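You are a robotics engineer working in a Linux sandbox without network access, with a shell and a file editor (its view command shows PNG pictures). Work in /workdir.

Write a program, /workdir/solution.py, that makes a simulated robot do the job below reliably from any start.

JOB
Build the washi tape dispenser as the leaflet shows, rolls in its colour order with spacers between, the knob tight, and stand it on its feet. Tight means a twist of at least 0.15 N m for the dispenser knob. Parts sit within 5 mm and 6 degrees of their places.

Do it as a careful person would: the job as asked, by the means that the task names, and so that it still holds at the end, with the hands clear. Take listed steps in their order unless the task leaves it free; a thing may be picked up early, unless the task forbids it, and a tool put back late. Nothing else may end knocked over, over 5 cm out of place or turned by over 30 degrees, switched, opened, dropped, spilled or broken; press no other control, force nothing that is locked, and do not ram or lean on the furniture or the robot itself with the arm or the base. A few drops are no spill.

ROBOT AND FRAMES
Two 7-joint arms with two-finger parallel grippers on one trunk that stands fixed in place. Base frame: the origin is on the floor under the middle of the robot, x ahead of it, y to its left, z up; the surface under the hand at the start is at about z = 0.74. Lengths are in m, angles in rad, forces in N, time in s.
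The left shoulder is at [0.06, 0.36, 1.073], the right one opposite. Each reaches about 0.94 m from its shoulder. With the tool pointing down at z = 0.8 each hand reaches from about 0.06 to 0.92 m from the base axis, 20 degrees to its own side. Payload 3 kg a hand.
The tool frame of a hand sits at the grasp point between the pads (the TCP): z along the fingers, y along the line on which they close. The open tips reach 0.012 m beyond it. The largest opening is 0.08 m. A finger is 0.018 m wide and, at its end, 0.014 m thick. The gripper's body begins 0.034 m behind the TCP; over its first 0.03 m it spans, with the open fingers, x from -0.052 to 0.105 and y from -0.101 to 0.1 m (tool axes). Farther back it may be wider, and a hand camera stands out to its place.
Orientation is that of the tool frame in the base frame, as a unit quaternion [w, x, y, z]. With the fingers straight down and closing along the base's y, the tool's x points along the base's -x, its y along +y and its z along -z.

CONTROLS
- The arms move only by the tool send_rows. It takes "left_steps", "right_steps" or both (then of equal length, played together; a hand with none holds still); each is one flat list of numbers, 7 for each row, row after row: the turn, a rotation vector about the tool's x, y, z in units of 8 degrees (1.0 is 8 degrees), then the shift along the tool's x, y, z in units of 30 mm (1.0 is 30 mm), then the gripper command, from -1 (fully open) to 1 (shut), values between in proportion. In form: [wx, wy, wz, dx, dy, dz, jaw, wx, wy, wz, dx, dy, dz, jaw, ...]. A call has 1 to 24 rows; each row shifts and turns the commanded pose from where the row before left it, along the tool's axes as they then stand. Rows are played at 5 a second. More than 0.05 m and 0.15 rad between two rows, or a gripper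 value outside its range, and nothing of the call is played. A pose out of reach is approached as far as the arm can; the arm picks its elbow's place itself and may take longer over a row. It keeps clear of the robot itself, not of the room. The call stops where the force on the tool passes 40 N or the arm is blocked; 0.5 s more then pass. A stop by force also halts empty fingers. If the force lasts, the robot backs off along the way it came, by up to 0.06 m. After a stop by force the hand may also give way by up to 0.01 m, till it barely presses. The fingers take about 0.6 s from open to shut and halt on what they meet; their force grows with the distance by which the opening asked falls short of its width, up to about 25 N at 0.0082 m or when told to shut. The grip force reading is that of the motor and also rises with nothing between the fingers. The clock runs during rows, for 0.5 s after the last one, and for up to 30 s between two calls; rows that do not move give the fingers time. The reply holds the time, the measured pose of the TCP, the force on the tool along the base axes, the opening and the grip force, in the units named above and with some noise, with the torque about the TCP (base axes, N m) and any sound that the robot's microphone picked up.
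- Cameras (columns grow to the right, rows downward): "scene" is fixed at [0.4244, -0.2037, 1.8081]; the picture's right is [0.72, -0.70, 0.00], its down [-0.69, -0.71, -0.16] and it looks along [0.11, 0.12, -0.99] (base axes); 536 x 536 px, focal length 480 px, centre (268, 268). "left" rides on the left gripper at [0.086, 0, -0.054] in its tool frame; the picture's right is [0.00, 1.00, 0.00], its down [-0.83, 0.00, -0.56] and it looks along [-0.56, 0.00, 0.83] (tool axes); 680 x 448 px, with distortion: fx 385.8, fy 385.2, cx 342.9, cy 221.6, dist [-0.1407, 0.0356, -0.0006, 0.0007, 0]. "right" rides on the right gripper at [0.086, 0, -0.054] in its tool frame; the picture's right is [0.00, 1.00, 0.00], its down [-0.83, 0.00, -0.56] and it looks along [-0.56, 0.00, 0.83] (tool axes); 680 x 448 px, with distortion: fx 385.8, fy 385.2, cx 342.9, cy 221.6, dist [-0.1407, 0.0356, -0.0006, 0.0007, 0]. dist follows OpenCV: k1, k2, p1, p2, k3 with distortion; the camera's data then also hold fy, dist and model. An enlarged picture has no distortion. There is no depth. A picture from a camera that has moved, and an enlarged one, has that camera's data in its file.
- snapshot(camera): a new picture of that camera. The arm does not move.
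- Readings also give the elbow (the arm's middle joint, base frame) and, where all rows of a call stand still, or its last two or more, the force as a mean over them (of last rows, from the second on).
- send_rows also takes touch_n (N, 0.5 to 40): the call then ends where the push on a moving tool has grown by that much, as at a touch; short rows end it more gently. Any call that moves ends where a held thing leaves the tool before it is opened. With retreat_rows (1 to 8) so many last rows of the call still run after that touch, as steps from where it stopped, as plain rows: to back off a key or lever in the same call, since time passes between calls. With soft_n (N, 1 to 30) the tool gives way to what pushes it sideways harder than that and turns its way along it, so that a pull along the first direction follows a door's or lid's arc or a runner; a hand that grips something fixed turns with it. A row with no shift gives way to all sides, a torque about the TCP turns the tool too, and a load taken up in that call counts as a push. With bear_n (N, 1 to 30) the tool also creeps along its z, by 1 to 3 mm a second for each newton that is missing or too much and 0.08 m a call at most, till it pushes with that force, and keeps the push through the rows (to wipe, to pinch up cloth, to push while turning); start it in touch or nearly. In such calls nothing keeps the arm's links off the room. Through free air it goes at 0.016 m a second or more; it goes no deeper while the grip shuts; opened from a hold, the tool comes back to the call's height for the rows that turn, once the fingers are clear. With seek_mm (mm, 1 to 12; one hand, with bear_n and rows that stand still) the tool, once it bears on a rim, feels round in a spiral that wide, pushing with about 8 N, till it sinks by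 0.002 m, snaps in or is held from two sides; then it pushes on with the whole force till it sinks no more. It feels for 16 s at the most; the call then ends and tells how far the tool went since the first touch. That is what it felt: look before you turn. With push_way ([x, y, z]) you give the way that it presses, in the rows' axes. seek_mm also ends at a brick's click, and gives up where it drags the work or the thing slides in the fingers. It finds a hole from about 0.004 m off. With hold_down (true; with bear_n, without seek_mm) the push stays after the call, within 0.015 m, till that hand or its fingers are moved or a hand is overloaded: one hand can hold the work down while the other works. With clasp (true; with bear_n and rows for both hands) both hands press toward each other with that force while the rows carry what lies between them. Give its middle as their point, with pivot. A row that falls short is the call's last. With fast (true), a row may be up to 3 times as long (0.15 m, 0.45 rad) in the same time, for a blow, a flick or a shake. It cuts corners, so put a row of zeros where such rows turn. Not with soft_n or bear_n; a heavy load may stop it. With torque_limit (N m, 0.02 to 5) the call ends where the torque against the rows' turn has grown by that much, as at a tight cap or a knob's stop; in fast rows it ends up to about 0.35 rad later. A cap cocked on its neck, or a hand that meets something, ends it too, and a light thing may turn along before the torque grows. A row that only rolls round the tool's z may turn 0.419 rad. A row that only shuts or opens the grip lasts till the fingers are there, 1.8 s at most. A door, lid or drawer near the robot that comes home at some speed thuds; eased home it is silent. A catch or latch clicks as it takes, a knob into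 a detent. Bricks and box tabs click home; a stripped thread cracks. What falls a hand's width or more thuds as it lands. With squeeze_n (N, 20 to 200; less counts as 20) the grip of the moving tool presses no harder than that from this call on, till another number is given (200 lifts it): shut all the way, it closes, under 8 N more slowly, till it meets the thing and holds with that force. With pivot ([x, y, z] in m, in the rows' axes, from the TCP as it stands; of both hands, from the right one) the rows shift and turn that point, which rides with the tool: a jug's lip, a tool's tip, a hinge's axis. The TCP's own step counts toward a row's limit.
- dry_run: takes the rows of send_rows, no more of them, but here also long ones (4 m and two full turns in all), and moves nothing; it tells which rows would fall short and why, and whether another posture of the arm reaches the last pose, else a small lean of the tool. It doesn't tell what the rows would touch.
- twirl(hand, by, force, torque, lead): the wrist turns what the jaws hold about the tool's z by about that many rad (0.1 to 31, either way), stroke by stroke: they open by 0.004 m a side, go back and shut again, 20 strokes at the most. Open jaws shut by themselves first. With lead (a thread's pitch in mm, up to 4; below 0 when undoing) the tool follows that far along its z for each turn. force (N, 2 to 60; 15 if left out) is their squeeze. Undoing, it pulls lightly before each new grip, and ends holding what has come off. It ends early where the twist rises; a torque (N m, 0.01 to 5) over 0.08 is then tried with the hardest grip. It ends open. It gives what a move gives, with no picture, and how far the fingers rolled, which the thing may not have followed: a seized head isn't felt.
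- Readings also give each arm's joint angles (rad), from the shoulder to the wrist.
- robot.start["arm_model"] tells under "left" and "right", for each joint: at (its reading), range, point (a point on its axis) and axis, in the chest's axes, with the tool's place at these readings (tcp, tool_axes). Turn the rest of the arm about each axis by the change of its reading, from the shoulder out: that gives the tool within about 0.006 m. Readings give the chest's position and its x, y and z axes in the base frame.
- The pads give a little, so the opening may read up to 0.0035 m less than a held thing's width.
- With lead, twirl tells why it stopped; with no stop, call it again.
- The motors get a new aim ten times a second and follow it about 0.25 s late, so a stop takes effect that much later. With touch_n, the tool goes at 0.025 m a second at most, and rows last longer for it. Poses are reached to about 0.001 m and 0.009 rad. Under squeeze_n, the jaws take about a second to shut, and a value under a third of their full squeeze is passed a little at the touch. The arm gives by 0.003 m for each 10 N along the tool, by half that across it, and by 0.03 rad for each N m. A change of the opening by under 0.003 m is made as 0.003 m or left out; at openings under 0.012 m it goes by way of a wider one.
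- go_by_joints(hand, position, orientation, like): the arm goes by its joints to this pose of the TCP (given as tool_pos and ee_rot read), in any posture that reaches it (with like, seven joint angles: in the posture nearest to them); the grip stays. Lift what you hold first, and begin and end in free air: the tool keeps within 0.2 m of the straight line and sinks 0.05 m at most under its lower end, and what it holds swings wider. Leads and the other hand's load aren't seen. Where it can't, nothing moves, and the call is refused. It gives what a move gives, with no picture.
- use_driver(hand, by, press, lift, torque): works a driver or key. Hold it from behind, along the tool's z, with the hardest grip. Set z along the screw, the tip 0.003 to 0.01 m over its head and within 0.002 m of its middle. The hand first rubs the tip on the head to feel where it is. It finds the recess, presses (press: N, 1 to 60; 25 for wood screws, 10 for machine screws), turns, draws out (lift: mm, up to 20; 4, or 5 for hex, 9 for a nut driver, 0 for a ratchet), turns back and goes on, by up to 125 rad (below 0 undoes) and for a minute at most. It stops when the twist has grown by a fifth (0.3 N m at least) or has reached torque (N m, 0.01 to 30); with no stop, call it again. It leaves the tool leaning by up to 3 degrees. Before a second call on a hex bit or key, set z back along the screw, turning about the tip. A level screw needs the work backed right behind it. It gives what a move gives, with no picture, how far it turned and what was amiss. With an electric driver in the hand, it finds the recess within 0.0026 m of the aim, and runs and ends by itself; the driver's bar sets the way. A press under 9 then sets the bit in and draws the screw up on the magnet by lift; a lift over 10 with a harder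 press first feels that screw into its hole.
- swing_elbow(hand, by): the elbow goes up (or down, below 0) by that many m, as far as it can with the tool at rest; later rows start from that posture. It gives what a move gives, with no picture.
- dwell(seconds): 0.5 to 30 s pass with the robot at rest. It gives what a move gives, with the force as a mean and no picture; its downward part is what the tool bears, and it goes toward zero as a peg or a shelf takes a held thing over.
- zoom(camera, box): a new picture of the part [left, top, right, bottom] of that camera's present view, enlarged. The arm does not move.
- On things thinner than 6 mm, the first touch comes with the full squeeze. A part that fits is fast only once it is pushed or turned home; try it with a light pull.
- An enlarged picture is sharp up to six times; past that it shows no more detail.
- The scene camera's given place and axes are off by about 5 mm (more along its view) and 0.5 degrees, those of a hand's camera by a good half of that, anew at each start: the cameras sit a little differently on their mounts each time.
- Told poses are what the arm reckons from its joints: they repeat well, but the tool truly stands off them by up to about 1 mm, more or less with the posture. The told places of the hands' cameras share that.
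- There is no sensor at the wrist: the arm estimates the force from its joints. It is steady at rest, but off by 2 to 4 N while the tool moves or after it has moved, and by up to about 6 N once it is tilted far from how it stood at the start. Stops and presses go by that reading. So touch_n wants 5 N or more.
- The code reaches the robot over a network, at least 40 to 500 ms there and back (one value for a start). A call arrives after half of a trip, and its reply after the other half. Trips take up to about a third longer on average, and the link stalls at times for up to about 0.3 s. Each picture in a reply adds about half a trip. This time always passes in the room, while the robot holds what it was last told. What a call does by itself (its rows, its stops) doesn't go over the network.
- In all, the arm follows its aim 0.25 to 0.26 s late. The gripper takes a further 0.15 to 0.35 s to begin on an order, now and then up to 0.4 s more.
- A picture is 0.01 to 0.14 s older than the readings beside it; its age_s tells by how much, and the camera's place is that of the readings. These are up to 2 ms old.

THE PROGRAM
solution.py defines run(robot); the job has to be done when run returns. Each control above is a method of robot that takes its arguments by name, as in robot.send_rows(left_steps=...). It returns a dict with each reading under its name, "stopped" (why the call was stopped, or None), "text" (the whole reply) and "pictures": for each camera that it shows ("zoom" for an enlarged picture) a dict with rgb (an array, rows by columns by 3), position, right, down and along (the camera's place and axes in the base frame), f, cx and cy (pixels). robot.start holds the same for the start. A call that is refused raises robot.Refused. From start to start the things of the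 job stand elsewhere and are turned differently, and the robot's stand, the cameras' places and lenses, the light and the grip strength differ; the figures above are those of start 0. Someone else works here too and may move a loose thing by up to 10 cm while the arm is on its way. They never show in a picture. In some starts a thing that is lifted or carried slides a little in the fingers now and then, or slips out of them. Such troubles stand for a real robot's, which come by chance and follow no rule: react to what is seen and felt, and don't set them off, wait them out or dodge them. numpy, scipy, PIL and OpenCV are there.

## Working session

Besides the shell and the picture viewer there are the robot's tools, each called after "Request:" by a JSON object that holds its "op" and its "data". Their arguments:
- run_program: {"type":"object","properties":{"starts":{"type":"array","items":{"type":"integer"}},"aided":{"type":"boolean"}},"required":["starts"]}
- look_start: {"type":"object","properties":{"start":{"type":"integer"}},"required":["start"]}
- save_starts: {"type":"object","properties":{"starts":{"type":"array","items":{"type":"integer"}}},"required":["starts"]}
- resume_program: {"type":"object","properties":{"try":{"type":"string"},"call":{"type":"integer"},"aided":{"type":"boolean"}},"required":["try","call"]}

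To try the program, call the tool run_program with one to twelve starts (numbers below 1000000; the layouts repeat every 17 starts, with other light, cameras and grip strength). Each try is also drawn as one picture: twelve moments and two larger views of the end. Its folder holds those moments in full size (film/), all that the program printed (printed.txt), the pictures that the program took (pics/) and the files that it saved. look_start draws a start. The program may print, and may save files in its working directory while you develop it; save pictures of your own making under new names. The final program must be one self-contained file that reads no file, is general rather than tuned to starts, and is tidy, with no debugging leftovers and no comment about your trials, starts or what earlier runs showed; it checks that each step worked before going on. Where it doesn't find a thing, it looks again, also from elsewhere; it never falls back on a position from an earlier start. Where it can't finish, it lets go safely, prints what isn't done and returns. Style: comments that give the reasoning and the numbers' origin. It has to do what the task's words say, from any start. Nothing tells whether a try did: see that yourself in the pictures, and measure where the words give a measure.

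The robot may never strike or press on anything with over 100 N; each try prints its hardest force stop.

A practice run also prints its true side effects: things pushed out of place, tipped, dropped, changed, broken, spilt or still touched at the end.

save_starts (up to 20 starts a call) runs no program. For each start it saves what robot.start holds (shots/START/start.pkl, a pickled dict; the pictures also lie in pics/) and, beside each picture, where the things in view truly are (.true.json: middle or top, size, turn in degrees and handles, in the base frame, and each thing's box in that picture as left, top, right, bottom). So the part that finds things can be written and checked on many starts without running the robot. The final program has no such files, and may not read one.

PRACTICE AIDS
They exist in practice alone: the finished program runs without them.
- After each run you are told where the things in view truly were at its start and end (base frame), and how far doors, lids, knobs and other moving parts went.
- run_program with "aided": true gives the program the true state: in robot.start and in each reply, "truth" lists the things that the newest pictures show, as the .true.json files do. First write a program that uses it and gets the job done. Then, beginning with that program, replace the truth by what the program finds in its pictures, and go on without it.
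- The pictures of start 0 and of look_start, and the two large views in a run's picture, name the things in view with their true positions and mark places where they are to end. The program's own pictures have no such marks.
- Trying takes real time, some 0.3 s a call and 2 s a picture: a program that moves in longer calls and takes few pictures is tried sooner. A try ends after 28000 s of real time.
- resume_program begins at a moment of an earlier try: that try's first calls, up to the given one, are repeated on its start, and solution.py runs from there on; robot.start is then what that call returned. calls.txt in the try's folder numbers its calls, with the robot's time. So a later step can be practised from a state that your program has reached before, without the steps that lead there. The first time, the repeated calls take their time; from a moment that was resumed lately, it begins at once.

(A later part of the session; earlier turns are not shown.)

```bash
cd /workdir && cat src/e_job.py
```

```text
# --------------------------------------------------------------------------------------- job

ATTEMPTS = 8  # at each step
KNOB_WIDTH = 30 * MM
SIDE_TOP = 125 * MM  # over the table, where the tightened knob rests


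class Part:
    """A loose part. In mm: its seat in the axle's frame, its width between the pads, and how far
    the grasp point is held above the line on which the pads meet it."""

    def __init__(self, name, shape, seat, width, above, tray, perch):
        self.name, self.shape, self.seat = name, shape, frame(np.array(seat) * MM)
        self.width, self.above = width * MM, above * MM
        self.tray, self.perch = tray, perch  # whose tray it starts on, how high over the table
        self.pose = None  # where it was last seen lying
        self.lost_at = None  # where it was last missed, once it has left its perch
        self.misses = []  # tool poses at which the fingers did not get it

    @property
    def is_ring(self):
        return self.shape not in (RAIL, SIDE, KNOB)

    @property
    def resting_shape(self):
        return RAIL_IN_BLOCK if self.shape is RAIL else self.shape

    @property
    def middle(self):
        return apply(self.pose, self.shape.middle)

    @property
    def leans(self):
        return 8 * DEG < tilt_of(self.pose) < 60 * DEG

    @property
    def lies(self):
        return tilt_of(self.pose) >= 60 * DEG

    @property
    def contact(self):
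        """Its own point that comes between the pads. A standing rail is taken near its top."""
        return UP * 108 * MM if self.shape is RAIL and not self.lies else self.shape.middle

    def turn_over(self):
        """The rail's ends are alike, so either may count as its top."""
        self.pose = turned(self.pose, self.middle, self.pose[:3, 0] * np.pi)


def leaflet_steps():
    """The parts in the order in which they go on. The fingertips reach to 1.5 to 3 mm above a
    part's underside, and past that of the thin spacers, which lie on pedestals. The first roll is
    held 3 mm higher up, so that it can be brought farther down the axle."""
    parts = []
    for index, colour in enumerate(COLOUR_ORDER):
        if index:
            parts.append(Part(f"spacer {index}", SPACER, (0, 0, 6 + 18 * index), 49.5, 5,
                              "right", PEDESTAL))
        parts.append(Part(f"{colour} roll", ROLLS[colour], (0, 0, 9 + 18 * index), 43.4,
                          7 if index else 10, "left", TRAY_FLOOR))
    return parts + [Part("rail", RAIL, (*RAIL_HOLE, 1), 13, 0, "left", 8 * MM),
                    Part("side", SIDE, (0, 0, 116), 56, 9, "right", PEDESTAL),
                    Part("knob", KNOB, (0, 0, 131), 30, 6, "left", TRAY_FLOOR)]


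def box_distance(points, low, high):
    return np.linalg.norm(np.maximum(np.maximum(low - points, points - high), 0), axis=1).min()


def clearances(tool, gap, obstacles):
    """Least distances from the obstacle points to the open fingers and to the gripper's body."""
    points = apply(inverse(tool), obstacles) / MM
    points[:, 1] = abs(points[:, 1])
    half = gap / 2 / MM
    fingers = min(box_distance(points, [-11, half, -6], [11, half + 15, 12]),
                  box_distance(points, [-13, half, -34], [13, half + 35, -6]))
    palm = apply(tool, (lattice([78.5, 101, 0], 200) + [26.5, 0, -34]) * MM)
    body = box_distance(points, [-52, 0, -250], [105, 101, -34]) * MM
    return fingers * MM, min(body, palm[:, 2].min() - TABLE - TRAY_FLOOR)


class Job:
    def __init__(self, robot):
        self.left, self.right = Arm(robot, "left"), Arm(robot, "right")
        self.arms = (self.left, self.right)
        self.parts, self.fitted = leaflet_steps(), []
        self.trays = {}  # pose of each arm's tray
        self.stands = []  # pedestals and the rail's block: tray, shape, pose on the tray
        self.site = (self.left.tool[:3, 3] + self.right.tool[:3, 3]) / 2  # where to build
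        self.best_site = None  # the site as long as no part has fallen near it
        self.front = None  # how near to the robot the table surely comes
        self.axle = None  # the axle's pose as last seen
        self.tray_drawn = False
        self.todo = [("find the parts", self.survey),
                     ("set the axle between the trays", self.place_axle),
                     *((f"fit the {p.name}", functools.partial(self.fit, p)) for p in self.parts),
                     ("tighten the knob", self.tighten),
                     ("stand the dispenser on its feet", self.stand)]

    def build(self):
        attempts = 0
        while self.todo:
            name, step = self.todo[0]
            try:
                step()
                self.todo, attempts = self.todo[1:], 0
            except Retry as trouble:
                attempts += 1
                if attempts == ATTEMPTS:
                    raise Failure(str(trouble)) from trouble
                print(f"Trying again to {name}: {trouble}.")
                self.withdraw()

    def withdraw(self):
        """Raises both hands. They keep a loose part, and let go of anything else."""
        for arm in self.arms:
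            if arm.gap == 0 and arm.part is None:
                arm.open(arm.opening + 0.014)
            arm.rise()

    def finish(self):
        """Leaves both hands empty and well away from the work."""
        self.withdraw()
        for arm in self.arms:
            with contextlib.suppress(Retry):
                if arm.part is not None:
                    self.put_back(arm)
            if arm.part is not None:  # the way back is barred, so it is set down on the spot
                arm.feel(raised(arm.aim, TABLE + FINGERTIP - arm.aim[2, 3]), 5 * MM)
                arm.open(arm.opening + 0.012)
            with contextlib.suppress(Retry):
                self.park(arm)

    # Sharing the table between the arms

    def park(self, arm):
        """Raises the arm over the outer half of its tray, out of the other one's way."""
        if (arm.tool[1, 3] - self.site[1]) * arm.outward < 0.33 or arm.tool[2, 3] < CLEAR - 0.01:
            place = np.array([self.site[0] - 0.03, self.site[1] + 0.35 * arm.outward, CLEAR + 0.02])
            arm.travel(arm.leaning(place, arm.azimuth(place)))

    def other(self, arm):
        return self.right if arm is self.left else self.left

    def use(self, arm):
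        self.park(self.other(arm))
        return arm

    def arm_for(self, point):
        """The arm on whose side of the site a point lies, unless only the other reaches it."""
        return self.use(min(self.arms, key=lambda arm: 0.1 * (self.site - point)[1] * arm.outward
                            + max(span(point, arm.shoulder), 0.76)))

    # What lies where

    def ground(self, point):
        """Height of the table or the tray's floor under a point."""
        inside = any(abs(apply(inverse(tray), point)[:2]).max() < TRAY_HALF
                     for tray in self.trays.values())
        return TABLE + TRAY_FLOOR * inside

    def pedestals(self):
        return [(self.trays[tray] @ pose)[:3, 3] for tray, shape, pose in self.stands
                if shape is STANDS[SPACER]]

    def loose(self, but=None):
        return [part for part in self.parts
                if part is not but and part not in self.fitted and part.pose is not None]

    def things(self, but):
        """The shapes and poses of what stands on the table and the trays."""
        things = [(part.shape, part.pose) for part in self.loose(but)]
        things += [(shape, self.trays[tray] @ pose) for tray, shape, pose in self.stands]
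        if self.axle is not None:
            things += [(AXLE, self.axle)] + [(p.shape, self.axle @ p.seat) for p in self.fitted]
        return things

    def obstacles(self, but):
        things = self.things(but) + [(TRAY_RIM, tray) for tray in self.trays.values()]
        return np.vstack([apply(pose, shape.cloud) for shape, pose in things])

    def seated(self, but=None):
        """The solids of the fitted parts, in the axle's frame."""
        return [solid for part in self.fitted if part is not but
                for solid in shifted(part.shape.solids, part.seat[:3, 3])]

    def in_place(self, part):
        """The part's shape, as far as it shows among the others on the axle."""
        return part.shape.behind(shifted(AXLE.solids + self.seated(but=part), -part.seat[:3, 3]))

    def dispenser(self):
        """The axle's shape with what is on it. The spacers hardly show against the cloth."""
        if not self.fitted:
            return AXLE
        solids = AXLE.solids + self.seated()
        spacers = [solid for solid in solids if solid.colour == SPACER.colour]
        return Shape([solid for solid in solids if solid not in spacers], spacers)

    def survey(self):
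        """Calibrates each camera on the rings of its arm's tray, and notes what lies there."""
        middles = [self.find_rings(arm) for arm in self.arms]
        self.site, self.trays, self.stands = np.mean(middles, axis=0), {}, []
        for arm, middle in zip(self.arms, middles):
            self.calibrate(self.use(arm), middle)
            self.survey_tray(arm, middle)
        corners = lattice([TRAY_HALF, TRAY_HALF, 0], TRAY_HALF)
        self.front = np.mean([apply(tray, corners)[:, 0].min() for tray in self.trays.values()])
        self.site = self.best_site = self.choose_site()

    def own_parts(self, arm, rings_only=False):
        return [part for part in self.parts
                if part.tray == arm.side and (part.is_ring or not rings_only)]

    def spot_parts(self, view, parts, centre, radius):
        """Notes the poses of the parts that the view shows on their perches, and returns these."""
        for shape in dict.fromkeys(part.resting_shape for part in parts):
            alike = [part for part in parts if part.resting_shape is shape]
            guess = upright([centre[0], centre[1], TABLE + alike[0].perch])
            poses = [pose for pose, _ in find(view, shape, guess, radius, 3 + len(alike))
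                     if alike[0].tray not in self.trays or self.ground(pose[:3, 3]) > TABLE]
            # Of like parts the one nearest to the site is taken first.
            poses = sorted(poses[:len(alike)], key=lambda pose: span(pose[:3, 3], self.site))
            for part, pose in itertools.zip_longest(alike, poses):
                part.pose = pose
        return [part for part in parts if part.pose is not None]

    def find_rings(self, arm):
        """The middle of the rings on an arm's tray, from the start picture or from further ones."""
        def views():
            yield arm.first_view
            for x, y in ((0.68, 0.3), (0.55, 0.3), (0.8, 0.3), (0.68, 0.5), (0.68, 0.1)):
                self.use(arm).travel(arm.looking_at(np.array([x, y * arm.outward, TABLE]), 0.45, 0))
                yield arm.look()

        for view in views():
            centre = apply(view.camera, [0, 0, 0.4])
            rings = self.spot_parts(view, self.own_parts(arm, rings_only=True), centre, 0.4)
            if len(rings) >= 2:
                return np.mean([ring.pose[:3, 3] for ring in rings], axis=0)
        raise Failure(f"the {arm.side} tray was not found")

    def overviews(self, arm, middle):
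        """Aimed beyond the middle of the rings, these views take in the tray's far row as well."""
        for distance in (0.4, 0.46, 0.34):
            arm.travel(arm.looking_at(middle + [0.05, 0, 0], distance, 0))
            yield arm.look()

    def calibrate(self, arm, middle):
        """Turning the hand shows the camera's offset across the tool, rolling it the offset along
        the tool, and a near view tells its offset from its angle."""
        for view in self.overviews(arm, middle):
            rings = self.spot_parts(view, self.own_parts(arm, rings_only=True), middle, 0.2)
            if len(rings) >= 4:
                break
        else:
            raise Retry(f"too few rings show on the {arm.side} tray")
        middles = np.array([apply(ring.pose, ring.shape.middle) for ring in rings])
        centre = middles.mean(0)
        poses = [arm.looking_at(centre, 0.3, arm.azimuth(centre) + turn * DEG, roll * DEG)
                 for turn, roll in ((80, 0), (15, 22), (-15, -22), (-80, 0))]
        # The near view is taken over the nearest rings, well away from the upright rail.
        nearest = middles[middles[:, 0] < middles[:, 0].min() + 0.05].mean(0)
        poses.append(arm.looking_at(nearest + [0.025, 0, 0], 0.18, 0))
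        views = [view]
        for pose in poses:
            arm.travel(pose)
            views.append(arm.look())
        sightings = [(view.tool, {}) for view in views]
        for view, (_, seen) in zip(views, sightings):
            for index, ring in enumerate(rings):
                fit, quality = locate_resting(view, ring.shape, ring.pose, 14 * MM, rise=3 * MM)
                if quality > GOOD_FIT and view.outline(ring.shape, fit)[2] > 0.95:
                    seen[index] = apply(inverse(view.camera) @ fit, ring.shape.middle)
        count = sum(len(seen) for _, seen in sightings)
        if count < 3 * len(views) or arm.calibrate(sightings, middles) > 0.2 * MM:
            raise Retry(f"the {arm.side} camera could not be calibrated")

    def survey_tray(self, arm, middle):
        """Notes the tray and its parts. Without the tray, the base plate may pass for the side."""
        parts = self.own_parts(arm)
        for view in self.overviews(arm, middle):
            found = self.spot_parts(view, parts, middle, 0.2)
            if len(found) >= 3 and arm.side not in self.trays:
                tray = find_tray(view, np.mean([part.middle for part in found], axis=0))
                if tray is not None:
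                    self.trays[arm.side] = tray
            if sum(self.ground(part.middle) > TABLE for part in found) == len(parts):
                break
        if arm.side not in self.trays:
            raise Retry(f"the {arm.side} tray's rim does not show")
        for part in found:
            if part.shape in STANDS:
                place = inverse(self.trays[arm.side]) @ standing(part.pose)
                self.stands.append((arm.side, STANDS[part.shape], place))

    def tray_distance(self, points):
        return np.min([np.linalg.norm(np.maximum(abs(apply(inverse(tray), points)[..., :2])
                                                 - TRAY_HALF, 0), axis=-1)
                       for tray in self.trays.values()], axis=0)

    def choose_site(self, avoid=None):
        """A place between the trays that both hands reach upright, well back from the edge and,
        if a part is given, far enough from that to let a hand down beside the axle."""
        middle = np.mean([tray[:3, 3] for tray in self.trays.values()], axis=0)
        places = middle + lattice([0.1, 0.06, 0], 5 * MM)
        reach = np.max([np.linalg.norm((places - arm.shoulder)[:, :2], axis=1)
                        for arm in self.arms], axis=0)
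        depth = places[:, 0] - self.front
        # The base plate reaches 65 mm from the axle.
< truncated lines 310-677 >
...ld[2, 2]) < 0.5:
            arm = self.hand_over(arm)
        if part.is_ring:
            self.thread(arm)
        else:
            {RAIL: self.insert_rail, SIDE: self.lay_side, KNOB: self.start_knob}[part.shape](arm)
        arm.open(part.width + 0.014)
        if not self.is_seated(arm, part):
            self.lose(part, self.axle[:3, 3], "the part is not in its seat")

    def is_seated(self, arm, part):
        """Looks whether the part sits in its place, and if so counts it as fitted."""
        shape = self.in_place(part)
        tilt, turn = 2 * DEG * (part.shape is RAIL), 2 * DEG * (part.shape is SIDE)
        facing = arm.azimuth(self.axle[:3, 3]) if part.is_ring else bearing(self.axle[:3, 0])
        self.fitted.append(part)
        for heading in (facing, facing - 50 * DEG, facing + 50 * DEG):
            arm.travel(arm.leaning(self.axle[:3, 3] + UP * 0.195 - 0.02 * level(heading), heading))
            view = arm.look(apply(self.axle, AXLE.cloud))
            if heading != facing:  # perhaps the part is on, but the axle has been nudged
                self.see_axle(view)
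            seat = self.axle @ part.seat
            pose, quality = locate(view, shape, seat, [[2 * MM, 2 * MM, 4 * MM, tilt, tilt, turn]],
                                   [MM, MM, 2 * MM, DEG, DEG, turn / 2])
            error = apply(pose, shape.middle) - apply(seat, shape.middle)
            # Seen from above, a height is much less certain than a place.
            if quality > GOOD_FIT and np.linalg.norm(error / [3, 3, 6]) < MM:
                return True
        self.fitted.pop()
        return False

    def tool_for(self, arm, seat, heading):
        """The tool pose that holds the part at this pose; round parts may be turned any way."""
        if arm.part.shape.round:
            axes = pointing_down(heading)
            axis = axes @ arm.held[:3, 2]
            axes = rotation_by(turn_onto(axis * np.sign(axis[2]), UP)) @ axes
            middle = arm.part.shape.middle
            return frame(apply(seat, middle) - axes @ apply(arm.held, middle), axes)
        return seat @ inverse(arm.held)

    def present(self, arm, heading, height, advance=0.0):
        """Carries the part to a height over its seat and a little beyond it, so that the camera
        sees past it, and measures the axle from there. Returns the view."""
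        for _ in range(3):
            over = frame(UP * height + advance * level(heading)) @ self.axle @ arm.part.seat
            goal = self.tool_for(arm, over, heading)
            if not arm.can_take(goal):
                break
            arm.travel(goal)
            before = self.axle
            view = self.measure_held(arm, arm.look())
            view.blockers.append((arm.part.shape.solids, view.tool @ arm.held))
            if self.see_axle(view):
                return view
            fits = find(view, self.dispenser(), before, 0.12)
            if not fits:
                break
            self.axle = standing(fits[0][0])
        self.put_back(arm)
        self.hunt_axle()
        raise Retry("the axle has moved")

    def close_up(self, arm, shape, pose, points=None):
        """A finer measure of a seat, from an enlarged picture of it or of these points of it."""
        view = arm.look(apply(pose, shape.cloud if points is None else points), 8 * MM)
        view.blockers.append((arm.part.shape.solids, view.tool @ arm.held))
        turn, tilt = DEG * (not shape.round), 0.3 * DEG * (shape is RAIL)
        pose, quality = locate(view, shape, pose, [[2 * MM, 2 * MM, 0, 0, 0, 2 * turn]],
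                               [MM, MM, 0.3 * MM, tilt, tilt, turn])
        if quality < GOOD_FIT:
            raise Retry("the seat cannot be made out")
        return pose

    def line_up(self, arm, seat, heading, height):
        """Holds the part at a height straight over the seat, as measured in the fingers there."""
        over = raised(seat, height)
        for _ in range(3):
            goal = self.tool_for(arm, over, heading)
            arm.move(goal, step=0.02)
            self.measure_held(arm)
            needed = self.tool_for(arm, over, heading)
            if np.linalg.norm(apply(needed @ inverse(goal), over[:3, 3]) - over[:3, 3]) < 3 * MM:
                break
        arm.move(needed)
        arm.correct(needed, over[:3, 3], 0.35 * MM)

    def lower(self, arm, depth, step=2 * MM):
        """Lowers the part until it touches. Returns how much of the depth is left."""
        bottom = arm.tool[2, 3] - depth
        arm.feel(raised(arm.aim, -depth), step)
        self.check_held(arm)
        return arm.tool[2, 3] - bottom

    def thread(self, arm):
        """Passes a ring over the axle as far as the palm allows; it slides the rest of the way."""
        part, heading = arm.part, arm.azimuth(self.axle[:3, 3])
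        # A spacer, white like the cloth, only shows against a tray. A hand that has to lean with
        # its camera up does not reach as far, unless it faces across the table too.
        if part.shape is SPACER or arm.held[0, 2] > 0.1:
            heading = bearing(self.trays[self.other(arm).side][:3, 3] - self.axle[:3, 3])
        top = AXLE_HEIGHT - part.seat[2, 3]
        self.present(arm, heading, top + 0.035, 0.01)
        seat = self.axle @ part.seat
        # The stud may come within 3 mm of the palm, which begins 34 mm behind the grasp point.
        stud_depth = (arm.held[2, 3] + 31 * MM) / abs(arm.held[2, 2])
        above_shoulder, release = 119 * MM - part.seat[2, 3], max(top - stud_depth, MM)
        goal = self.tool_for(arm, raised(seat, above_shoulder), heading)
        arm.move(raised(goal, 0.025), goal, step=0.02)
        arm.correct(goal, goal[:3, 3], 0.8 * MM)
        if self.lower(arm, above_shoulder - release, 4 * MM) > 3 * MM:
            raise Retry("the ring caught on the axle's shoulder")

    def insert_rail(self, arm):
        part = arm.part
        heading = bearing(-self.axle[:3, :3] @ part.seat[:3, 3])  # rolls behind, not in the way
        self.present(arm, heading, AXLE_HEIGHT + 0.02)
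        if not arm.feel(self.tool_for(arm, raised(self.axle @ part.seat, 0.03), heading), 5 * MM):
            raise Retry("the rail met something on the way down")
        self.measure_held(arm)
        self.axle = self.close_up(arm, Shape([BASE], self.seated() + [COLUMN]), self.axle)
        self.line_up(arm, self.axle @ part.seat, heading, 11 * MM)
        if self.lower(arm, 11 * MM) > 3 * MM:
            raise Retry("the rail missed its hole")

    def lay_side(self, arm):
        part, rail = arm.part, self.fitted[-1]
        heading = heading_of(self.axle @ part.seat @ inverse(arm.held))
        self.present(arm, heading, 0.135, 0.008)  # the plate hides all that is nearer
        neck = self.close_up(arm, Shape(AXLE_TOP, self.seated()), self.axle)
        pose = self.close_up(arm, self.in_place(rail), self.axle @ rail.seat,
                             RAIL.cloud[RAIL.cloud[:, 2] > 0.07])
        # Both holes share what the rail's top and the neck are off their nominal distance.
        ends = np.array([neck[:3, 3], apply(pose, [0, 0, 0.119])])
        yaw = bearing(ends[1] - ends[0]) - bearing(rail.seat[:3, 3])
        seat = upright([*ends.mean(0)[:2], TABLE], yaw) @ frame(-rail.seat[:3, 3] * [0.5, 0.5, 0])
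        self.line_up(arm, seat @ part.seat, heading, 22 * MM)
        if self.lower(arm, 22 * MM) > 3 * MM:
            raise Retry("the side caught on the neck or the rail")

    def start_knob(self, arm):
        """Sets the knob on the stud, where its thread takes hold 4.5 mm down."""
        part, heading = arm.part, arm.azimuth(self.axle[:3, 3])
        self.present(arm, heading, 0.04, 0.03)
        stud = self.close_up(arm, Shape(AXLE_TOP[3:], self.seated()), self.axle)
        self.line_up(arm, stud @ part.seat, heading, 7 * MM)
        if self.lower(arm, 8 * MM, 1.5 * MM) < 3.5 * MM:
            return
        # A knob that jumps onto the thread trips the stop as well. Then it lifts the dispenser.
        arm.move(raised(arm.aim, 7 * MM), step=3 * MM)
        side = self.axle @ self.fitted[-1].seat
        view = arm.look()
        view.blockers.append((part.shape.solids, view.tool @ arm.held))
        pose, quality = locate(view, SIDE, raised(side, 5 * MM), [np.r_[3, 3, 9, 0, 0, 50] * MM],
                               np.r_[2, 2, 5, 20, 20, 20] * MM)
        lift = pose[2, 3] - side[2, 3]
        if quality < GOOD_FIT or lift < 3.5 * MM:
            raise Retry("the knob missed the stud")
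        self.lower(arm, lift + MM, 1.5 * MM)

    # Tightening

    def tighten(self):
        """Screws the knob down in strokes, pressing so that the cloth holds the dispenser still.

        The cloth holds about 0.014 N m for each newton, and then lets the dispenser turn along.
        Under a light press that tells that the knob is home. When it happens under 20 to 24 N,
        the knob has taken about 0.3 N m, and as it can never take much more, the thread is safe.
        Weak fingers slide under that press and make do with 14 N or more, which is still 0.2 N m.
        The arm's own torque reading is too noisy for this.
        """
        self.place_axle(np.pi)
        arm = self.use(self.left)
        self.inspect_axle(arm, bearing(self.axle[:3, 0]))
        arm.gap = KNOB_WIDTH + 0.012
        grasp = self.turning_grasp(arm, heading_of(arm.aim))
        arm.move(raised(grasp, 0.025))
        if not arm.feel(grasp, 5 * MM):
            raise Retry("the fingers met something on the way down")
        home, presses = False, iter((24, 23, 21, 19))
        for _ in range(18):  # the thread takes six turns, which are eight strokes
            asked = next(presses, 18) if home else 11
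            along, press = self.stroke(arm, asked, (36 if home else 280) * DEG)
            if home and along > 6 * DEG and press >= asked - 4:
                self.fitted[-1].seat = frame(UP * SIDE_TOP)
                return
            # In a long stroke the dispenser creeps by up to 20 deg while the knob still runs.
            home = (along > 6 * DEG or not press) if home else along > 30 * DEG
        raise Retry("the knob does not come tight")

    def turning_grasp(self, arm, heading):
        """The fingertips stay 8 mm over the side, as they may slide down the knob when pressing."""
        return arm.leaning(self.axle[:3, 3] + UP * (SIDE_TOP + 8 * MM + FINGERTIP), heading)

    def stroke(self, arm, press, angle):
        """Grips the knob, presses (N) and turns it. Returns how far the dispenser turned along,
        and how hard the hand still pressed on the knob at the end."""
        def clear_of_side():  # fingertips on the side would drive that instead of the knob
            return arm.tool[2, 3] - FINGERTIP > TABLE + SIDE_TOP + 2 * MM

        # The stroke lies in the middle of the wrist's range.
        grasp = self.turning_grasp(arm, arm.azimuth(self.axle[:3, 3]) + angle / 2 - 40 * DEG)
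        arm.play(arm.rows(arm.aim, grasp, 0.02, arm.spin_to(grasp)))
        if not arm.close(KNOB_WIDTH, 200):
            raise Retry("the fingers missed the knob")
        idle = arm.push
        for _ in range(3):
            missing = press - (arm.push - idle)
            if missing > 2 and clear_of_side():  # arm and pads together give by 0.6 mm for 1 N
                arm.move(raised(arm.aim, -missing * 0.6 * MM), step=3 * MM)
        done = clear_of_side() and arm.play([np.r_[0, 0, 0, 0, 0, angle / 12]] * 12)
        press = arm.push - idle if done and clear_of_side() else 0
        arm.move(raised(arm.aim, grasp[2, 3] - arm.aim[2, 3]))
        arm.open(KNOB_WIDTH + 0.012)
        seat = self.fitted[-2].seat
        knob = shifted(KNOB.solids, self.fitted[-1].seat[:3, 3] - seat[:3, 3])
        side, quality = locate_resting(arm.look(), Shape(SIDE.solids, knob), self.axle @ seat,
                                       8 * MM, np.pi)
        if quality < GOOD_FIT:
            raise Retry("the side cannot be made out")
        before, self.axle = self.axle, standing(side)
        return abs(wrap(bearing(self.axle[:3, 0]) - bearing(before[:3, 0]))), press

    # Standing it up

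    def stand(self):
        """Tips the dispenser over its base plate's foot edge, holding it by the knob.

        The hand leans by 52 deg at first and by 38 deg the other way at the end, which keeps
        the palm off the table. Swivelling by 55 deg on the way keeps both ends within reach.
        """
        self.place_axle(12 * DEG)
        arm = self.use(self.left)
        self.inspect_axle(arm, bearing(self.axle[:3, 0]))
        heading = bearing(-self.axle[:3, 1])
        grasp = frame(self.axle[:3, 3] + UP * 143.5 * MM, pointing_down(heading, 52 * DEG))
        arm.gap = 0.05
        arm.travel(grasp @ frame([0, 0, -0.04]))
        if not arm.feel(grasp, 5 * MM) or not arm.close(KNOB_WIDTH, 200):
            raise Retry("the fingers missed the knob")
        held = inverse(grasp) @ self.axle
        end = np.array([max(self.site[0], self.front + 0.09), self.middle_of_gap(), TABLE])
        swivel = wrap(arm.azimuth(end) - 120 * DEG - heading)
        poses = [self.tipped(share, swivel, end) for share in np.linspace(0, 1, 25)]
        rows = [row for start, goal in zip(poses, poses[1:])
                for row in arm.rows(start @ inverse(held), goal @ inverse(held), 0.02)]
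        arm.play(rows)
        arm.open(0.05)
        arm.move(arm.aim @ frame([0, 0, -0.05]))
        arm.rise()
        if not self.is_standing(poses[-1]):
            self.hunt_axle()
            raise Retry("the dispenser has dropped back on its base plate")

    def middle_of_gap(self):
        places = self.site + lattice([0, 0.06, 0], 5 * MM)
        return places[self.tray_distance(places).argmax(), 1]

    def tipped(self, share, swivel, end):
        """The axle's pose part of the way over. The foot edge stays on the table and glides back
        once the weight has passed over it, so that the dispenser ends centred on the end point."""
        foot = apply(self.axle, [0, -FOOT, 0])
        pose = turned(self.axle, foot, self.axle[:3, 0] * share * np.pi / 2)
        pose = turned(pose, foot, UP * swivel * share)
        last_foot = end - 0.065 * level(bearing(-self.axle[:3, 1]) + swivel)
        return frame((last_foot - foot) * share ** 2) @ pose

    def is_standing(self, pose):
        shape = self.dispenser()
        for view, _ in itertools.islice(self.lookouts(apply(pose, UP * 0.07)), 3):
            _, quality = locate_resting(view, Shape(shape.solids, shape.covers, (0, 0, 70)), pose,
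                                        0.03, 20 * DEG)
            if quality > GOOD_FIT:
                return True
        return False


def run(robot):
    job = Job(robot)
    try:
        job.build()
    except (Failure, robot.Refused) as trouble:
        print(f"Stopped: {trouble}. Not done: {'; '.join(name for name, _ in job.todo)}.")
    job.finish()
```

```bash
cd /workdir && sed -n 305,680p src/e_job.py
```

```text
        places = middle + lattice([0.1, 0.06, 0], 5 * MM)
        reach = np.max([np.linalg.norm((places - arm.shoulder)[:, :2], axis=1)
                        for arm in self.arms], axis=0)
        depth = places[:, 0] - self.front
        # The base plate reaches 65 mm from the axle.
        cost = (np.maximum(reach, 0.72) + 0.2 * abs(depth - 0.14)
                + 0.2 * abs(places[:, 1] - middle[1]) + 5 * np.maximum(0.075 - depth, 0)
                + 5 * np.maximum(0.085 - self.tray_distance(places), 0))
        if avoid is not None:
            room = 0.135 if avoid.shape in (RAIL, SIDE) else 0.1  # these leave no choice of heading
            apart, shift = (np.linalg.norm((places - point)[:, :2], axis=1)
                            for point in (avoid.middle, self.axle[:3, 3]))
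            cost += 3 * np.maximum(room - apart, 0) + 0.4 * shift + 5 * np.maximum(reach - 0.77, 0)
        return places[cost.argmin()]

    # Looking again

    def lookouts(self, around):
        """Yields views from above: of a place, of its surroundings, then of the whole table."""
        near = [around + (x, y, 0) for x, y in ((0, 0), (-0.12, 0), (0.12, 0), (0, 0.2), (0, -0.2))]
        wide = self.site + [0.03, 0, 0] + lattice([0.15, 0.5, 0], 0.25)
        for spot in [*near, *sorted(wide, key=lambda spot: span(spot, around))]:
            spot = np.array([spot[0], spot[1], TABLE])
            arm = self.arm_for(spot)
            pose = arm.looking_at(spot, 0.34, arm.azimuth(spot))
            if arm.can_take(pose):
                arm.travel(pose)
                yield arm.look(), spot

    def spot(self, view, part, centre, radius):
        """The pose of a part that has been moved or has fallen, or None. It may lie on the
        ground, lean on something or have caught on top of the axle."""
        shape = part.shape
        top = self.axle[:3, 3] + UP * (SIDE_TOP if shape is KNOB else 0.105)
        # Propped on a 12 mm rim or on another part, a ring leans by up to 30 deg; it hangs on the
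        # axle's neck at 40 deg. The rail lies or leans in its block. The fit takes up 15 deg more.
        tilts = (0, 13, 26) if part.is_ring else (0, 7, 14, 21, 90) if shape is RAIL else (0,)
        guesses = fallen_poses(view, shape, np.r_[centre[:2], TABLE + 2 * MM], radius, tilts)
        if span(top, centre) < radius and shape is not RAIL:
            tilts = (0, 20, 40) if part.is_ring else (0,)
            guesses += fallen_poses(view, shape, top, 0.04, tilts)[:2]
        view.blockers += [(other.solids, pose) for other, pose in self.things(but=part)
                          if other is not STANDS[SPACER]]
        # Other spacers look the same as this one, and the base plate has the side's outline.
        twins = [other.pose for other in self.loose(but=part) if other.shape is shape]
        twins = np.array([*twins, self.axle])[:, :3, 3]
        best, best_quality = None, GOOD_FIT + 0.1  # with so much freedom, wrong fits do better too
        for guess in guesses:
            near = min(span(guess[:3, 3], arm.shoulder) for arm in self.arms) < 0.88
            if near and best_quality < 0.92 and view.outline(shape, guess)[2] > 0.5:
                pose, quality = self.fit_fallen(view, shape, guess)
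                apart = np.linalg.norm(twins - pose[:3, 3], axis=1).min()
                if quality > best_quality and apart > 14 * MM:
                    best, best_quality = pose, quality
        return best

    def fit_fallen(self, view, shape, guess):
        """Takes the part to lie flat if that fits nearly as well as leaning does."""
        def lowered(pose, height):  # along the line of sight, which keeps its place in the picture
            sight = apply(pose, shape.middle) - view.eye
            return frame(-height * sight / sight[2]) @ pose

        pose, _ = locate_tilted(view, shape, guess)
        middle, axis = apply(pose, shape.middle), pose[:3, 2]
        judge, flat_axis, flat_height = view.quality, UP, shape.middle[2]
        if shape is RAIL:  # its ends are too small for their edges to tell a wrong fit
            judge, flat_axis, flat_height = view.colour_fit, level(bearing(axis)), 6.5 * MM
        gap = min(point[2] - self.ground(point) for point in apply(pose, shape.cloud))
        if gap < 0.03 and axis @ flat_axis > 0.7:
            flat = turned(pose, middle, turn_onto(axis, flat_axis))
            ground = self.ground(middle)
            if any(span(middle, pedestal) < 0.02 for pedestal in self.pedestals()):
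                ground = TABLE + PEDESTAL
            flat = lowered(flat, middle[2] - ground - flat_height)
            flat, _ = locate_resting(view, shape, flat, 3 * MM, rise=0)
            if judge(shape, flat) > judge(shape, pose) - 0.05:
                return flat, judge(shape, flat)
        return lowered(pose, gap if gap < 4 * MM else 0), judge(shape, pose)

    def hunt(self, part):
        around = self.trays[part.tray][:3, 3] if part.lost_at is None else part.lost_at
        for view, spot in self.lookouts(around):
            part.pose = self.spot(view, part, spot, 0.22)
            if part.pose is not None:  # the cloth's print can pass for a part until it is enlarged
                view = self.arm_for(spot).look(apply(part.pose, part.shape.cloud), 0.04)
                part.pose = self.spot(view, part, part.middle, 0.03)
            if part.pose is not None:
                return
        raise Failure(f"the {part.name} was not found within reach")

    def lose(self, part, place, why):
        part.pose, part.lost_at = None, place.copy()
        raise Retry(why)

    def see_axle(self, view, reach=8 * MM):
        """Measures the axle in a view, also if it has been moved. Returns whether it was seen."""
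        shape = self.dispenser()
        pose, quality = locate_resting(view, shape, self.axle, reach, 25 * DEG)
        if quality < GOOD_FIT:
            return False
        self.axle = standing(pose)
        return True

    def hunt_axle(self):
        shape = self.dispenser()
        for view, spot in self.lookouts(self.site if self.axle is None else self.axle[:3, 3]):
            fits = find(view, shape, upright(spot), 0.2)
            if fits:
                self.axle = standing(fits[0][0])
                return
        raise Failure("the axle was not found standing")

    def inspect_axle(self, arm, heading):
        """Measures the axle from close above; if it is not there, finds it and starts over."""
        over = self.axle[:3, 3] + UP * 0.2 + 0.01 * level(heading)
        arm.travel(arm.leaning(over, heading))
        if not self.see_axle(arm.look(), 14 * MM):
            self.hunt_axle()
            raise Retry("the axle has moved")

    # Picking up and putting down

    def grasp_pose(self, arm, part, turn, lift, back, share):
        """The tool pose for a turn against the part's own direction, an extra height, a shift
        toward the camera, and the share of the part's tilt that the hand follows."""
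        contact = apply(part.pose, part.contact)
        way = arm.azimuth(contact)
        if part.shape is SIDE or part.leans or part.lies:
            way = bearing(part.pose[:3, 0 if part.shape is SIDE else 2])
        contact -= back * part.pose[:3, 2] * np.sign(np.cos(turn))
        tool = arm.leaning(contact + UP * (part.above + lift), way + turn)
        tool = turned(tool, contact, share * turn_onto(UP, part.pose[:3, 2]))
        # The fingertips stay 1 mm clear of the ground, but need all there is of a thin spacer.
        floor = self.ground(tool[:3, 3]) + MM * (part.shape is not SPACER)
        corners = apply(tool, lattice([9 * MM, part.width / 2 + 0.02, 0], 1) + UP * FINGERTIP)
        return raised(tool, max(0, floor - corners[:, 2].min()))

    def plan_grasp(self, arm, part):
        """The opening and the choices for grasp_pose that leave the hand most room.
        Costs are lengths (m) of room that they are worth."""
        turns = [(turn, abs(turn) * MM) for turn in np.arange(-110, 111, 10) * DEG]
        if part.shape is SIDE:  # only its foot and the edge opposite are parallel
            turns = [(0, 0), (np.pi, 4 * MM)]
        elif part.leans or part.lies:  # the pads close along the line about which it has tipped
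            turns = [(turn * DEG, 0) for turn in (-20, 0, 20, 160, 180, 200)]
        lifts = (0, 4 * MM) if part.leans or part.shape not in (SPACER, SIDE) else (0,)
        backs = (0, 0.02, 0.04) if part.lies else (0,)
        shares = (1, 0.5, 0) if part.leans else (0,)
        obstacles, options = self.obstacles(but=part), []
        for (turn, cost), lift, back, share in itertools.product(turns, lifts, backs, shares):
            tool = self.grasp_pose(arm, part, turn, lift, back, share)
            swing, sideways, _ = part.pose[:3, 2] @ tool[:3, :3]
            cost += 0.5 * lift + 0.03 * back + 0.05 * abs(sideways)
            cost += 8 * MM * sum(discrepancy(tool, other) < 0.03 for other in part.misses)
            if part.leans:
                # What is left of the tilt, the hand has to make up for at the axle. It is worse
                # where it turns a ring's face from the camera, or the palm onto the axle's stud.
                cost += 0.04 * abs(swing) + 0.02 * swing * (1 if part.shape is RAIL else -1)
            for gap in part.width + np.array([16, 8]) * MM if arm.can_take(tool) else ():
                fingers, body = clearances(tool, gap, obstacles)
                room = 2 * min(fingers, 3 * MM) + 0.7 * min(body, 15 * MM) + 0.2 * gap
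                room -= 0.03 * (fingers == 0) + 0.06 * (body < 2 * MM)
                options.append((room - cost, gap, turn, lift, back, share))
        if not options:
            raise Failure(f"the {part.name} is out of reach")
        return max(options)[1:]

    def fetch(self, part):
        """Picks the part up and returns the arm that holds it."""
        for _ in range(6):
            if part.pose is None:
                self.hunt(part)
            self.make_room(part)
            arm = self.arm_for(part.middle)
            if part.shape is SIDE:
                self.draw_tray(arm, part)
            arm.gap, *plan = self.plan_grasp(arm, part)
            expected = self.grasp_pose(arm, part, *plan)
            arm.travel(raised(expected, 0.06))
            if self.look_again(arm.look(), part):
                grasp = self.grasp_pose(arm, part, *plan)
                shift, turn = np.linalg.norm(offset(expected, grasp).reshape(2, 3), axis=1)
                if shift < 12 * MM and turn < 15 * DEG:
                    self.take(arm, part, grasp)
                    return arm
        raise Retry("the part does not stay where it is seen")

    def make_room(self, part):
        """Has the axle stand ready for a part, and moves it away from one that has fallen."""
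        turn = np.pi if part.shape is KNOB else 25 * DEG
        if part.lost_at is None:
            self.place_axle(turn)
        elif part.middle[2] < TABLE + 0.06:  # a higher one may hang on the axle
            self.place_axle(turn, avoid=part)

    def look_again(self, view, part):
        """Measures a part from close above. Returns whether it is still there or near by."""
        middle, axis = part.middle, part.pose[:3, 2]
        if part.lost_at is None:
            shape = part.resting_shape
            part.pose, quality = locate_resting(view, shape, part.pose, 12 * MM, rise=0)
            if quality > GOOD_FIT:
                return True
        part.pose, part.lost_at = self.spot(view, part, middle, 0.12), middle
        if part.pose is not None and part.lies and part.pose[:3, 2] @ axis < 0:
            part.turn_over()
        return part.pose is not None

    def take(self, arm, part, grasp):
        """Brings the open fingers down over the part and shuts them."""
        top = apply(part.pose, part.shape.cloud)[:, 2].max()
        arm.move(raised(grasp, top + FINGERTIP + 6 * MM - grasp[2, 3]))
        arm.feel(grasp, 5 * MM)
        if arm.tool[2, 3] > grasp[2, 3] + 2 * MM or not arm.close(part.width):
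            part.misses.append(grasp)
            raise Retry("the fingers did not get hold of the part")
        arm.part, arm.held, arm.rest = part, inverse(arm.tool) @ part.pose, part.pose
        arm.held[1, 3] -= apply(arm.held, part.contact)[1]  # the fingers have centred it
        if part.shape is RAIL:
            axis = arm.held[:3, 2]  # they have also turned it parallel to the pads
            arm.held = turned(arm.held, np.zeros(3), turn_onto(axis, axis * [1, 0, 1]))
            if part.leans:  # it has to leave its block lengthwise
                arm.move(frame(0.025 * part.pose[:3, 2]) @ arm.aim, step=0.01)

    def hand_over(self, giver):
        """Turns a rail upright that was picked up lying, and returns the other arm, which takes
        it by the top. The giver's camera hangs 0.11 m under its fingers and has to clear the axle.
        """
        part, taker = giver.part, self.other(self.use(giver))
        place = self.site + UP * (AXLE_HEIGHT + 0.13)
        heading = giver.azimuth(place) - 75 * DEG * giver.outward
        giver.travel(frame(place, pointing_down(heading)))
        giver.move(frame(place, pointing_down(heading, 90 * DEG)))
        self.check_held(giver)
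        part.pose = giver.tool @ giver.held
        if part.pose[2, 2] < 0:
            part.turn_over()
        taker.gap = part.width + 0.02
        taker.travel(taker.leaning(apply(part.pose, part.contact) + UP * 0.06, heading + np.pi))
        part.pose, quality = self.fit_fallen(taker.look(), RAIL, part.pose)
        if quality < GOOD_FIT:
            raise Retry("the rail cannot be made out in the other hand")
        self.take(taker, part, taker.leaning(apply(part.pose, part.contact), heading + np.pi))
        giver.open(part.width + 0.02)
        giver.move(giver.aim @ frame([0, 0, -0.08]))
        taker.rest = frame([0, 0.075 * taker.outward, 0]) @ standing(part.pose)  # beside the axle
        return self.use(taker)

    def draw_tray(self, arm, part):
        """Draws the side's tray nearer by an empty pedestal if the hand could only reach the side
        leaning, with one pad above its edge. By 36 mm at most: the tray may not end 50 mm off."""
        spare = arm.spare_reach(frame(part.middle + UP * part.above, pointing_down(0)))
        tray, azimuth = self.trays[part.tray], arm.azimuth(part.pose[:3, 3])
        if spare > 4 * MM or self.tray_drawn or self.ground(part.pose[:3, 3]) == TABLE:
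            return
        pedestal = min(self.pedestals(), key=lambda place: span(place, arm.shoulder))
        # Closing along the tray's diagonal, the fingers pass between the neighbouring pedestals.
        heading = bearing(tray[:3, 0]) + 45 * DEG
        grasp = frame(pedestal + UP * (TRAY_FLOOR + 2 * MM + FINGERTIP), pointing_down(heading))
        arm.gap = 0.056
        arm.travel(raised(grasp, 0.025))
        if not arm.feel(grasp, 5 * MM) or not arm.close(0.04):
            raise Retry("the fingers missed the tray's pedestal")
        shift = frame(-level(azimuth) * min(14 * MM - spare, 36 * MM))
        self.tray_drawn = True
        arm.feel(shift @ grasp)
        arm.open(0.056)
        shift = frame((arm.tool - grasp)[:3, 3] * [1, 1, 0])
        self.trays[part.tray], part.pose = shift @ tray, shift @ part.pose

    def put_back(self, arm):
        """Returns the held part to where it was taken from."""
        arm.part.pose, back = arm.rest, arm.rest @ inverse(arm.held)
        if not arm.can_take(raised(back, 0.035)):  # swung too far to be set down level
            back = arm.leaning(back[:3, 3], arm.azimuth(back[:3, 3]))
        arm.travel(raised(back, 0.035))
        arm.correct(raised(back, 0.035), back[:3, 3], 0.5 * MM)
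        arm.feel(back)
        arm.open(arm.opening + 0.012)
        arm.rise()

    def check_held(self, arm):
        if not arm.grips(arm.part.width):
            part, arm.part = arm.part, None
            self.lose(part, arm.tool[:3, 3], "the part has slipped out of the fingers")

    def measure_held(self, arm, view=None):
        """Finds the part in the fingers. It can slide along the pads and swing between them."""
        self.check_held(arm)
        part = arm.part
        view = view or arm.look(apply(arm.tool @ arm.held, part.shape.cloud))
        spin = 0 if part.shape.round else 1.5 * DEG
        spread = [2 * MM, 0.5 * MM, 1.5 * MM, 1.5 * DEG, 4 * DEG, spin]
        reaches = [[4 * MM, 0, 4 * MM, 0, 5 * DEG, 0], [15 * MM, 0, 15 * MM, 0, 35 * DEG, 0]]
        # After a real slide the old pose scores less by 1 or more; the cloth's print can tip the
        # scale toward a false one by 0.1.
        pose, quality = locate(view, part.shape, view.tool @ arm.held, reaches, spread, view.tool,
                               doubt=0.25)
        if quality < GOOD_FIT:
            self.put_back(arm)
            raise Retry("the part cannot be made out in the fingers")
        arm.held = inverse(view.tool) @ pose
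        return view

    # Setting the axle between the trays

    def site_yaw(self):
        """Rail toward the robot: both hands can then look along the plate, and the left one can
        tip the dispenser sideways, where its wrist has most room."""
        return self.left.azimuth(self.site) + 25 * DEG

    def well_placed(self, turn=25 * DEG):
        return (span(self.axle[:3, 3], self.site) < 0.02
                and abs(wrap(bearing(self.axle[:3, 0]) - self.site_yaw())) < turn)

    def place_axle(self, tolerance=25 * DEG, avoid=None):
        if self.axle is None:
            self.hunt_axle()
        self.site = self.best_site if avoid is None else self.choose_site(avoid)
        if self.well_placed(tolerance):
            return
        place = self.axle[:3, 3]
        arm = min(self.arms, key=lambda arm: span(place, arm.shoulder))
        arm = self.use(self.left if self.fitted and span(place, self.left.shoulder) < 0.78 else arm)
        turn = wrap(self.site_yaw() - bearing(self.axle[:3, 0]))
        # A leaning hand keeps its camera behind it; an upright one shares the turn out evenly.
        heading = arm.azimuth(place) - 0.5 * turn
        self.inspect_axle(arm, heading)
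        place, turn = self.axle[:3, 3], wrap(self.site_yaw() - bearing(self.axle[:3, 0]))
        height, width = self.axle_grip()
        grasp = arm.leaning(place + UP * height, heading)
        arm.gap = width + 0.02
        arm.move(raised(grasp, AXLE_HEIGHT + 0.03 - height))
        if not arm.feel(grasp, 5 * MM) or not arm.close(width):
            raise Retry("the fingers missed the axle")
        # Carried just clear of the cloth and the trays' rims, it stays upright should it slip.
        way = np.linspace(place, self.site, 8)
        lift = 16 * MM if self.tray_distance(way).min() < 0.068 else 3 * MM
        poses = [frame((self.site - place) * share) @ turned(grasp, place, UP * turn * share)
                 for share in np.linspace(0, 1, 2 + int(abs(turn) / (100 * DEG)))]
        carried = arm.move(*(raised(pose, lift) for pose in poses), step=0.015)
        if carried:
            arm.feel(poses[-1])
        self.axle = standing(arm.tool @ inverse(grasp) @ self.axle)
        arm.open(width + 0.02)
        self.inspect_axle(arm, arm.azimuth(self.axle[:3, 3]))
        if not self.well_placed(tolerance):
            raise Retry("the axle is not yet in its place")

    def axle_grip(self):
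        """Height and width of the best hold on the axle as far as it is built."""
        shapes = [part.shape for part in self.fitted]
        if KNOB in shapes:
            return 142.5 * MM, KNOB_WIDTH
        if SIDE in shapes:
            return 139 * MM, 6 * MM  # the stud
        if len(shapes) > 8:
            return 129.5 * MM, 12 * MM  # the neck
        return 109 * MM, 28.6 * MM  # the column, with the stud 7 mm short of the palm

    # Fitting a part

    def fit(self, part):
        arm = next((arm for arm in self.arms if arm.part is part), None)
        if arm is None:
            # A part lost over the axle may have fallen into place.
            if part.pose is None and part.lost_at is not None:
                over_axle = span(part.lost_at, self.axle[:3, 3]) < 0.08
                if over_axle and self.is_seated(self.arm_for(self.axle[:3, 3]), part):
                    return
            arm = self.fetch(part)
        self.check_held(arm)
        if abs(arm.held[2, 2]) < 0.5:
            arm = self.hand_over(arm)
        if part.is_ring:
            self.thread(arm)
```

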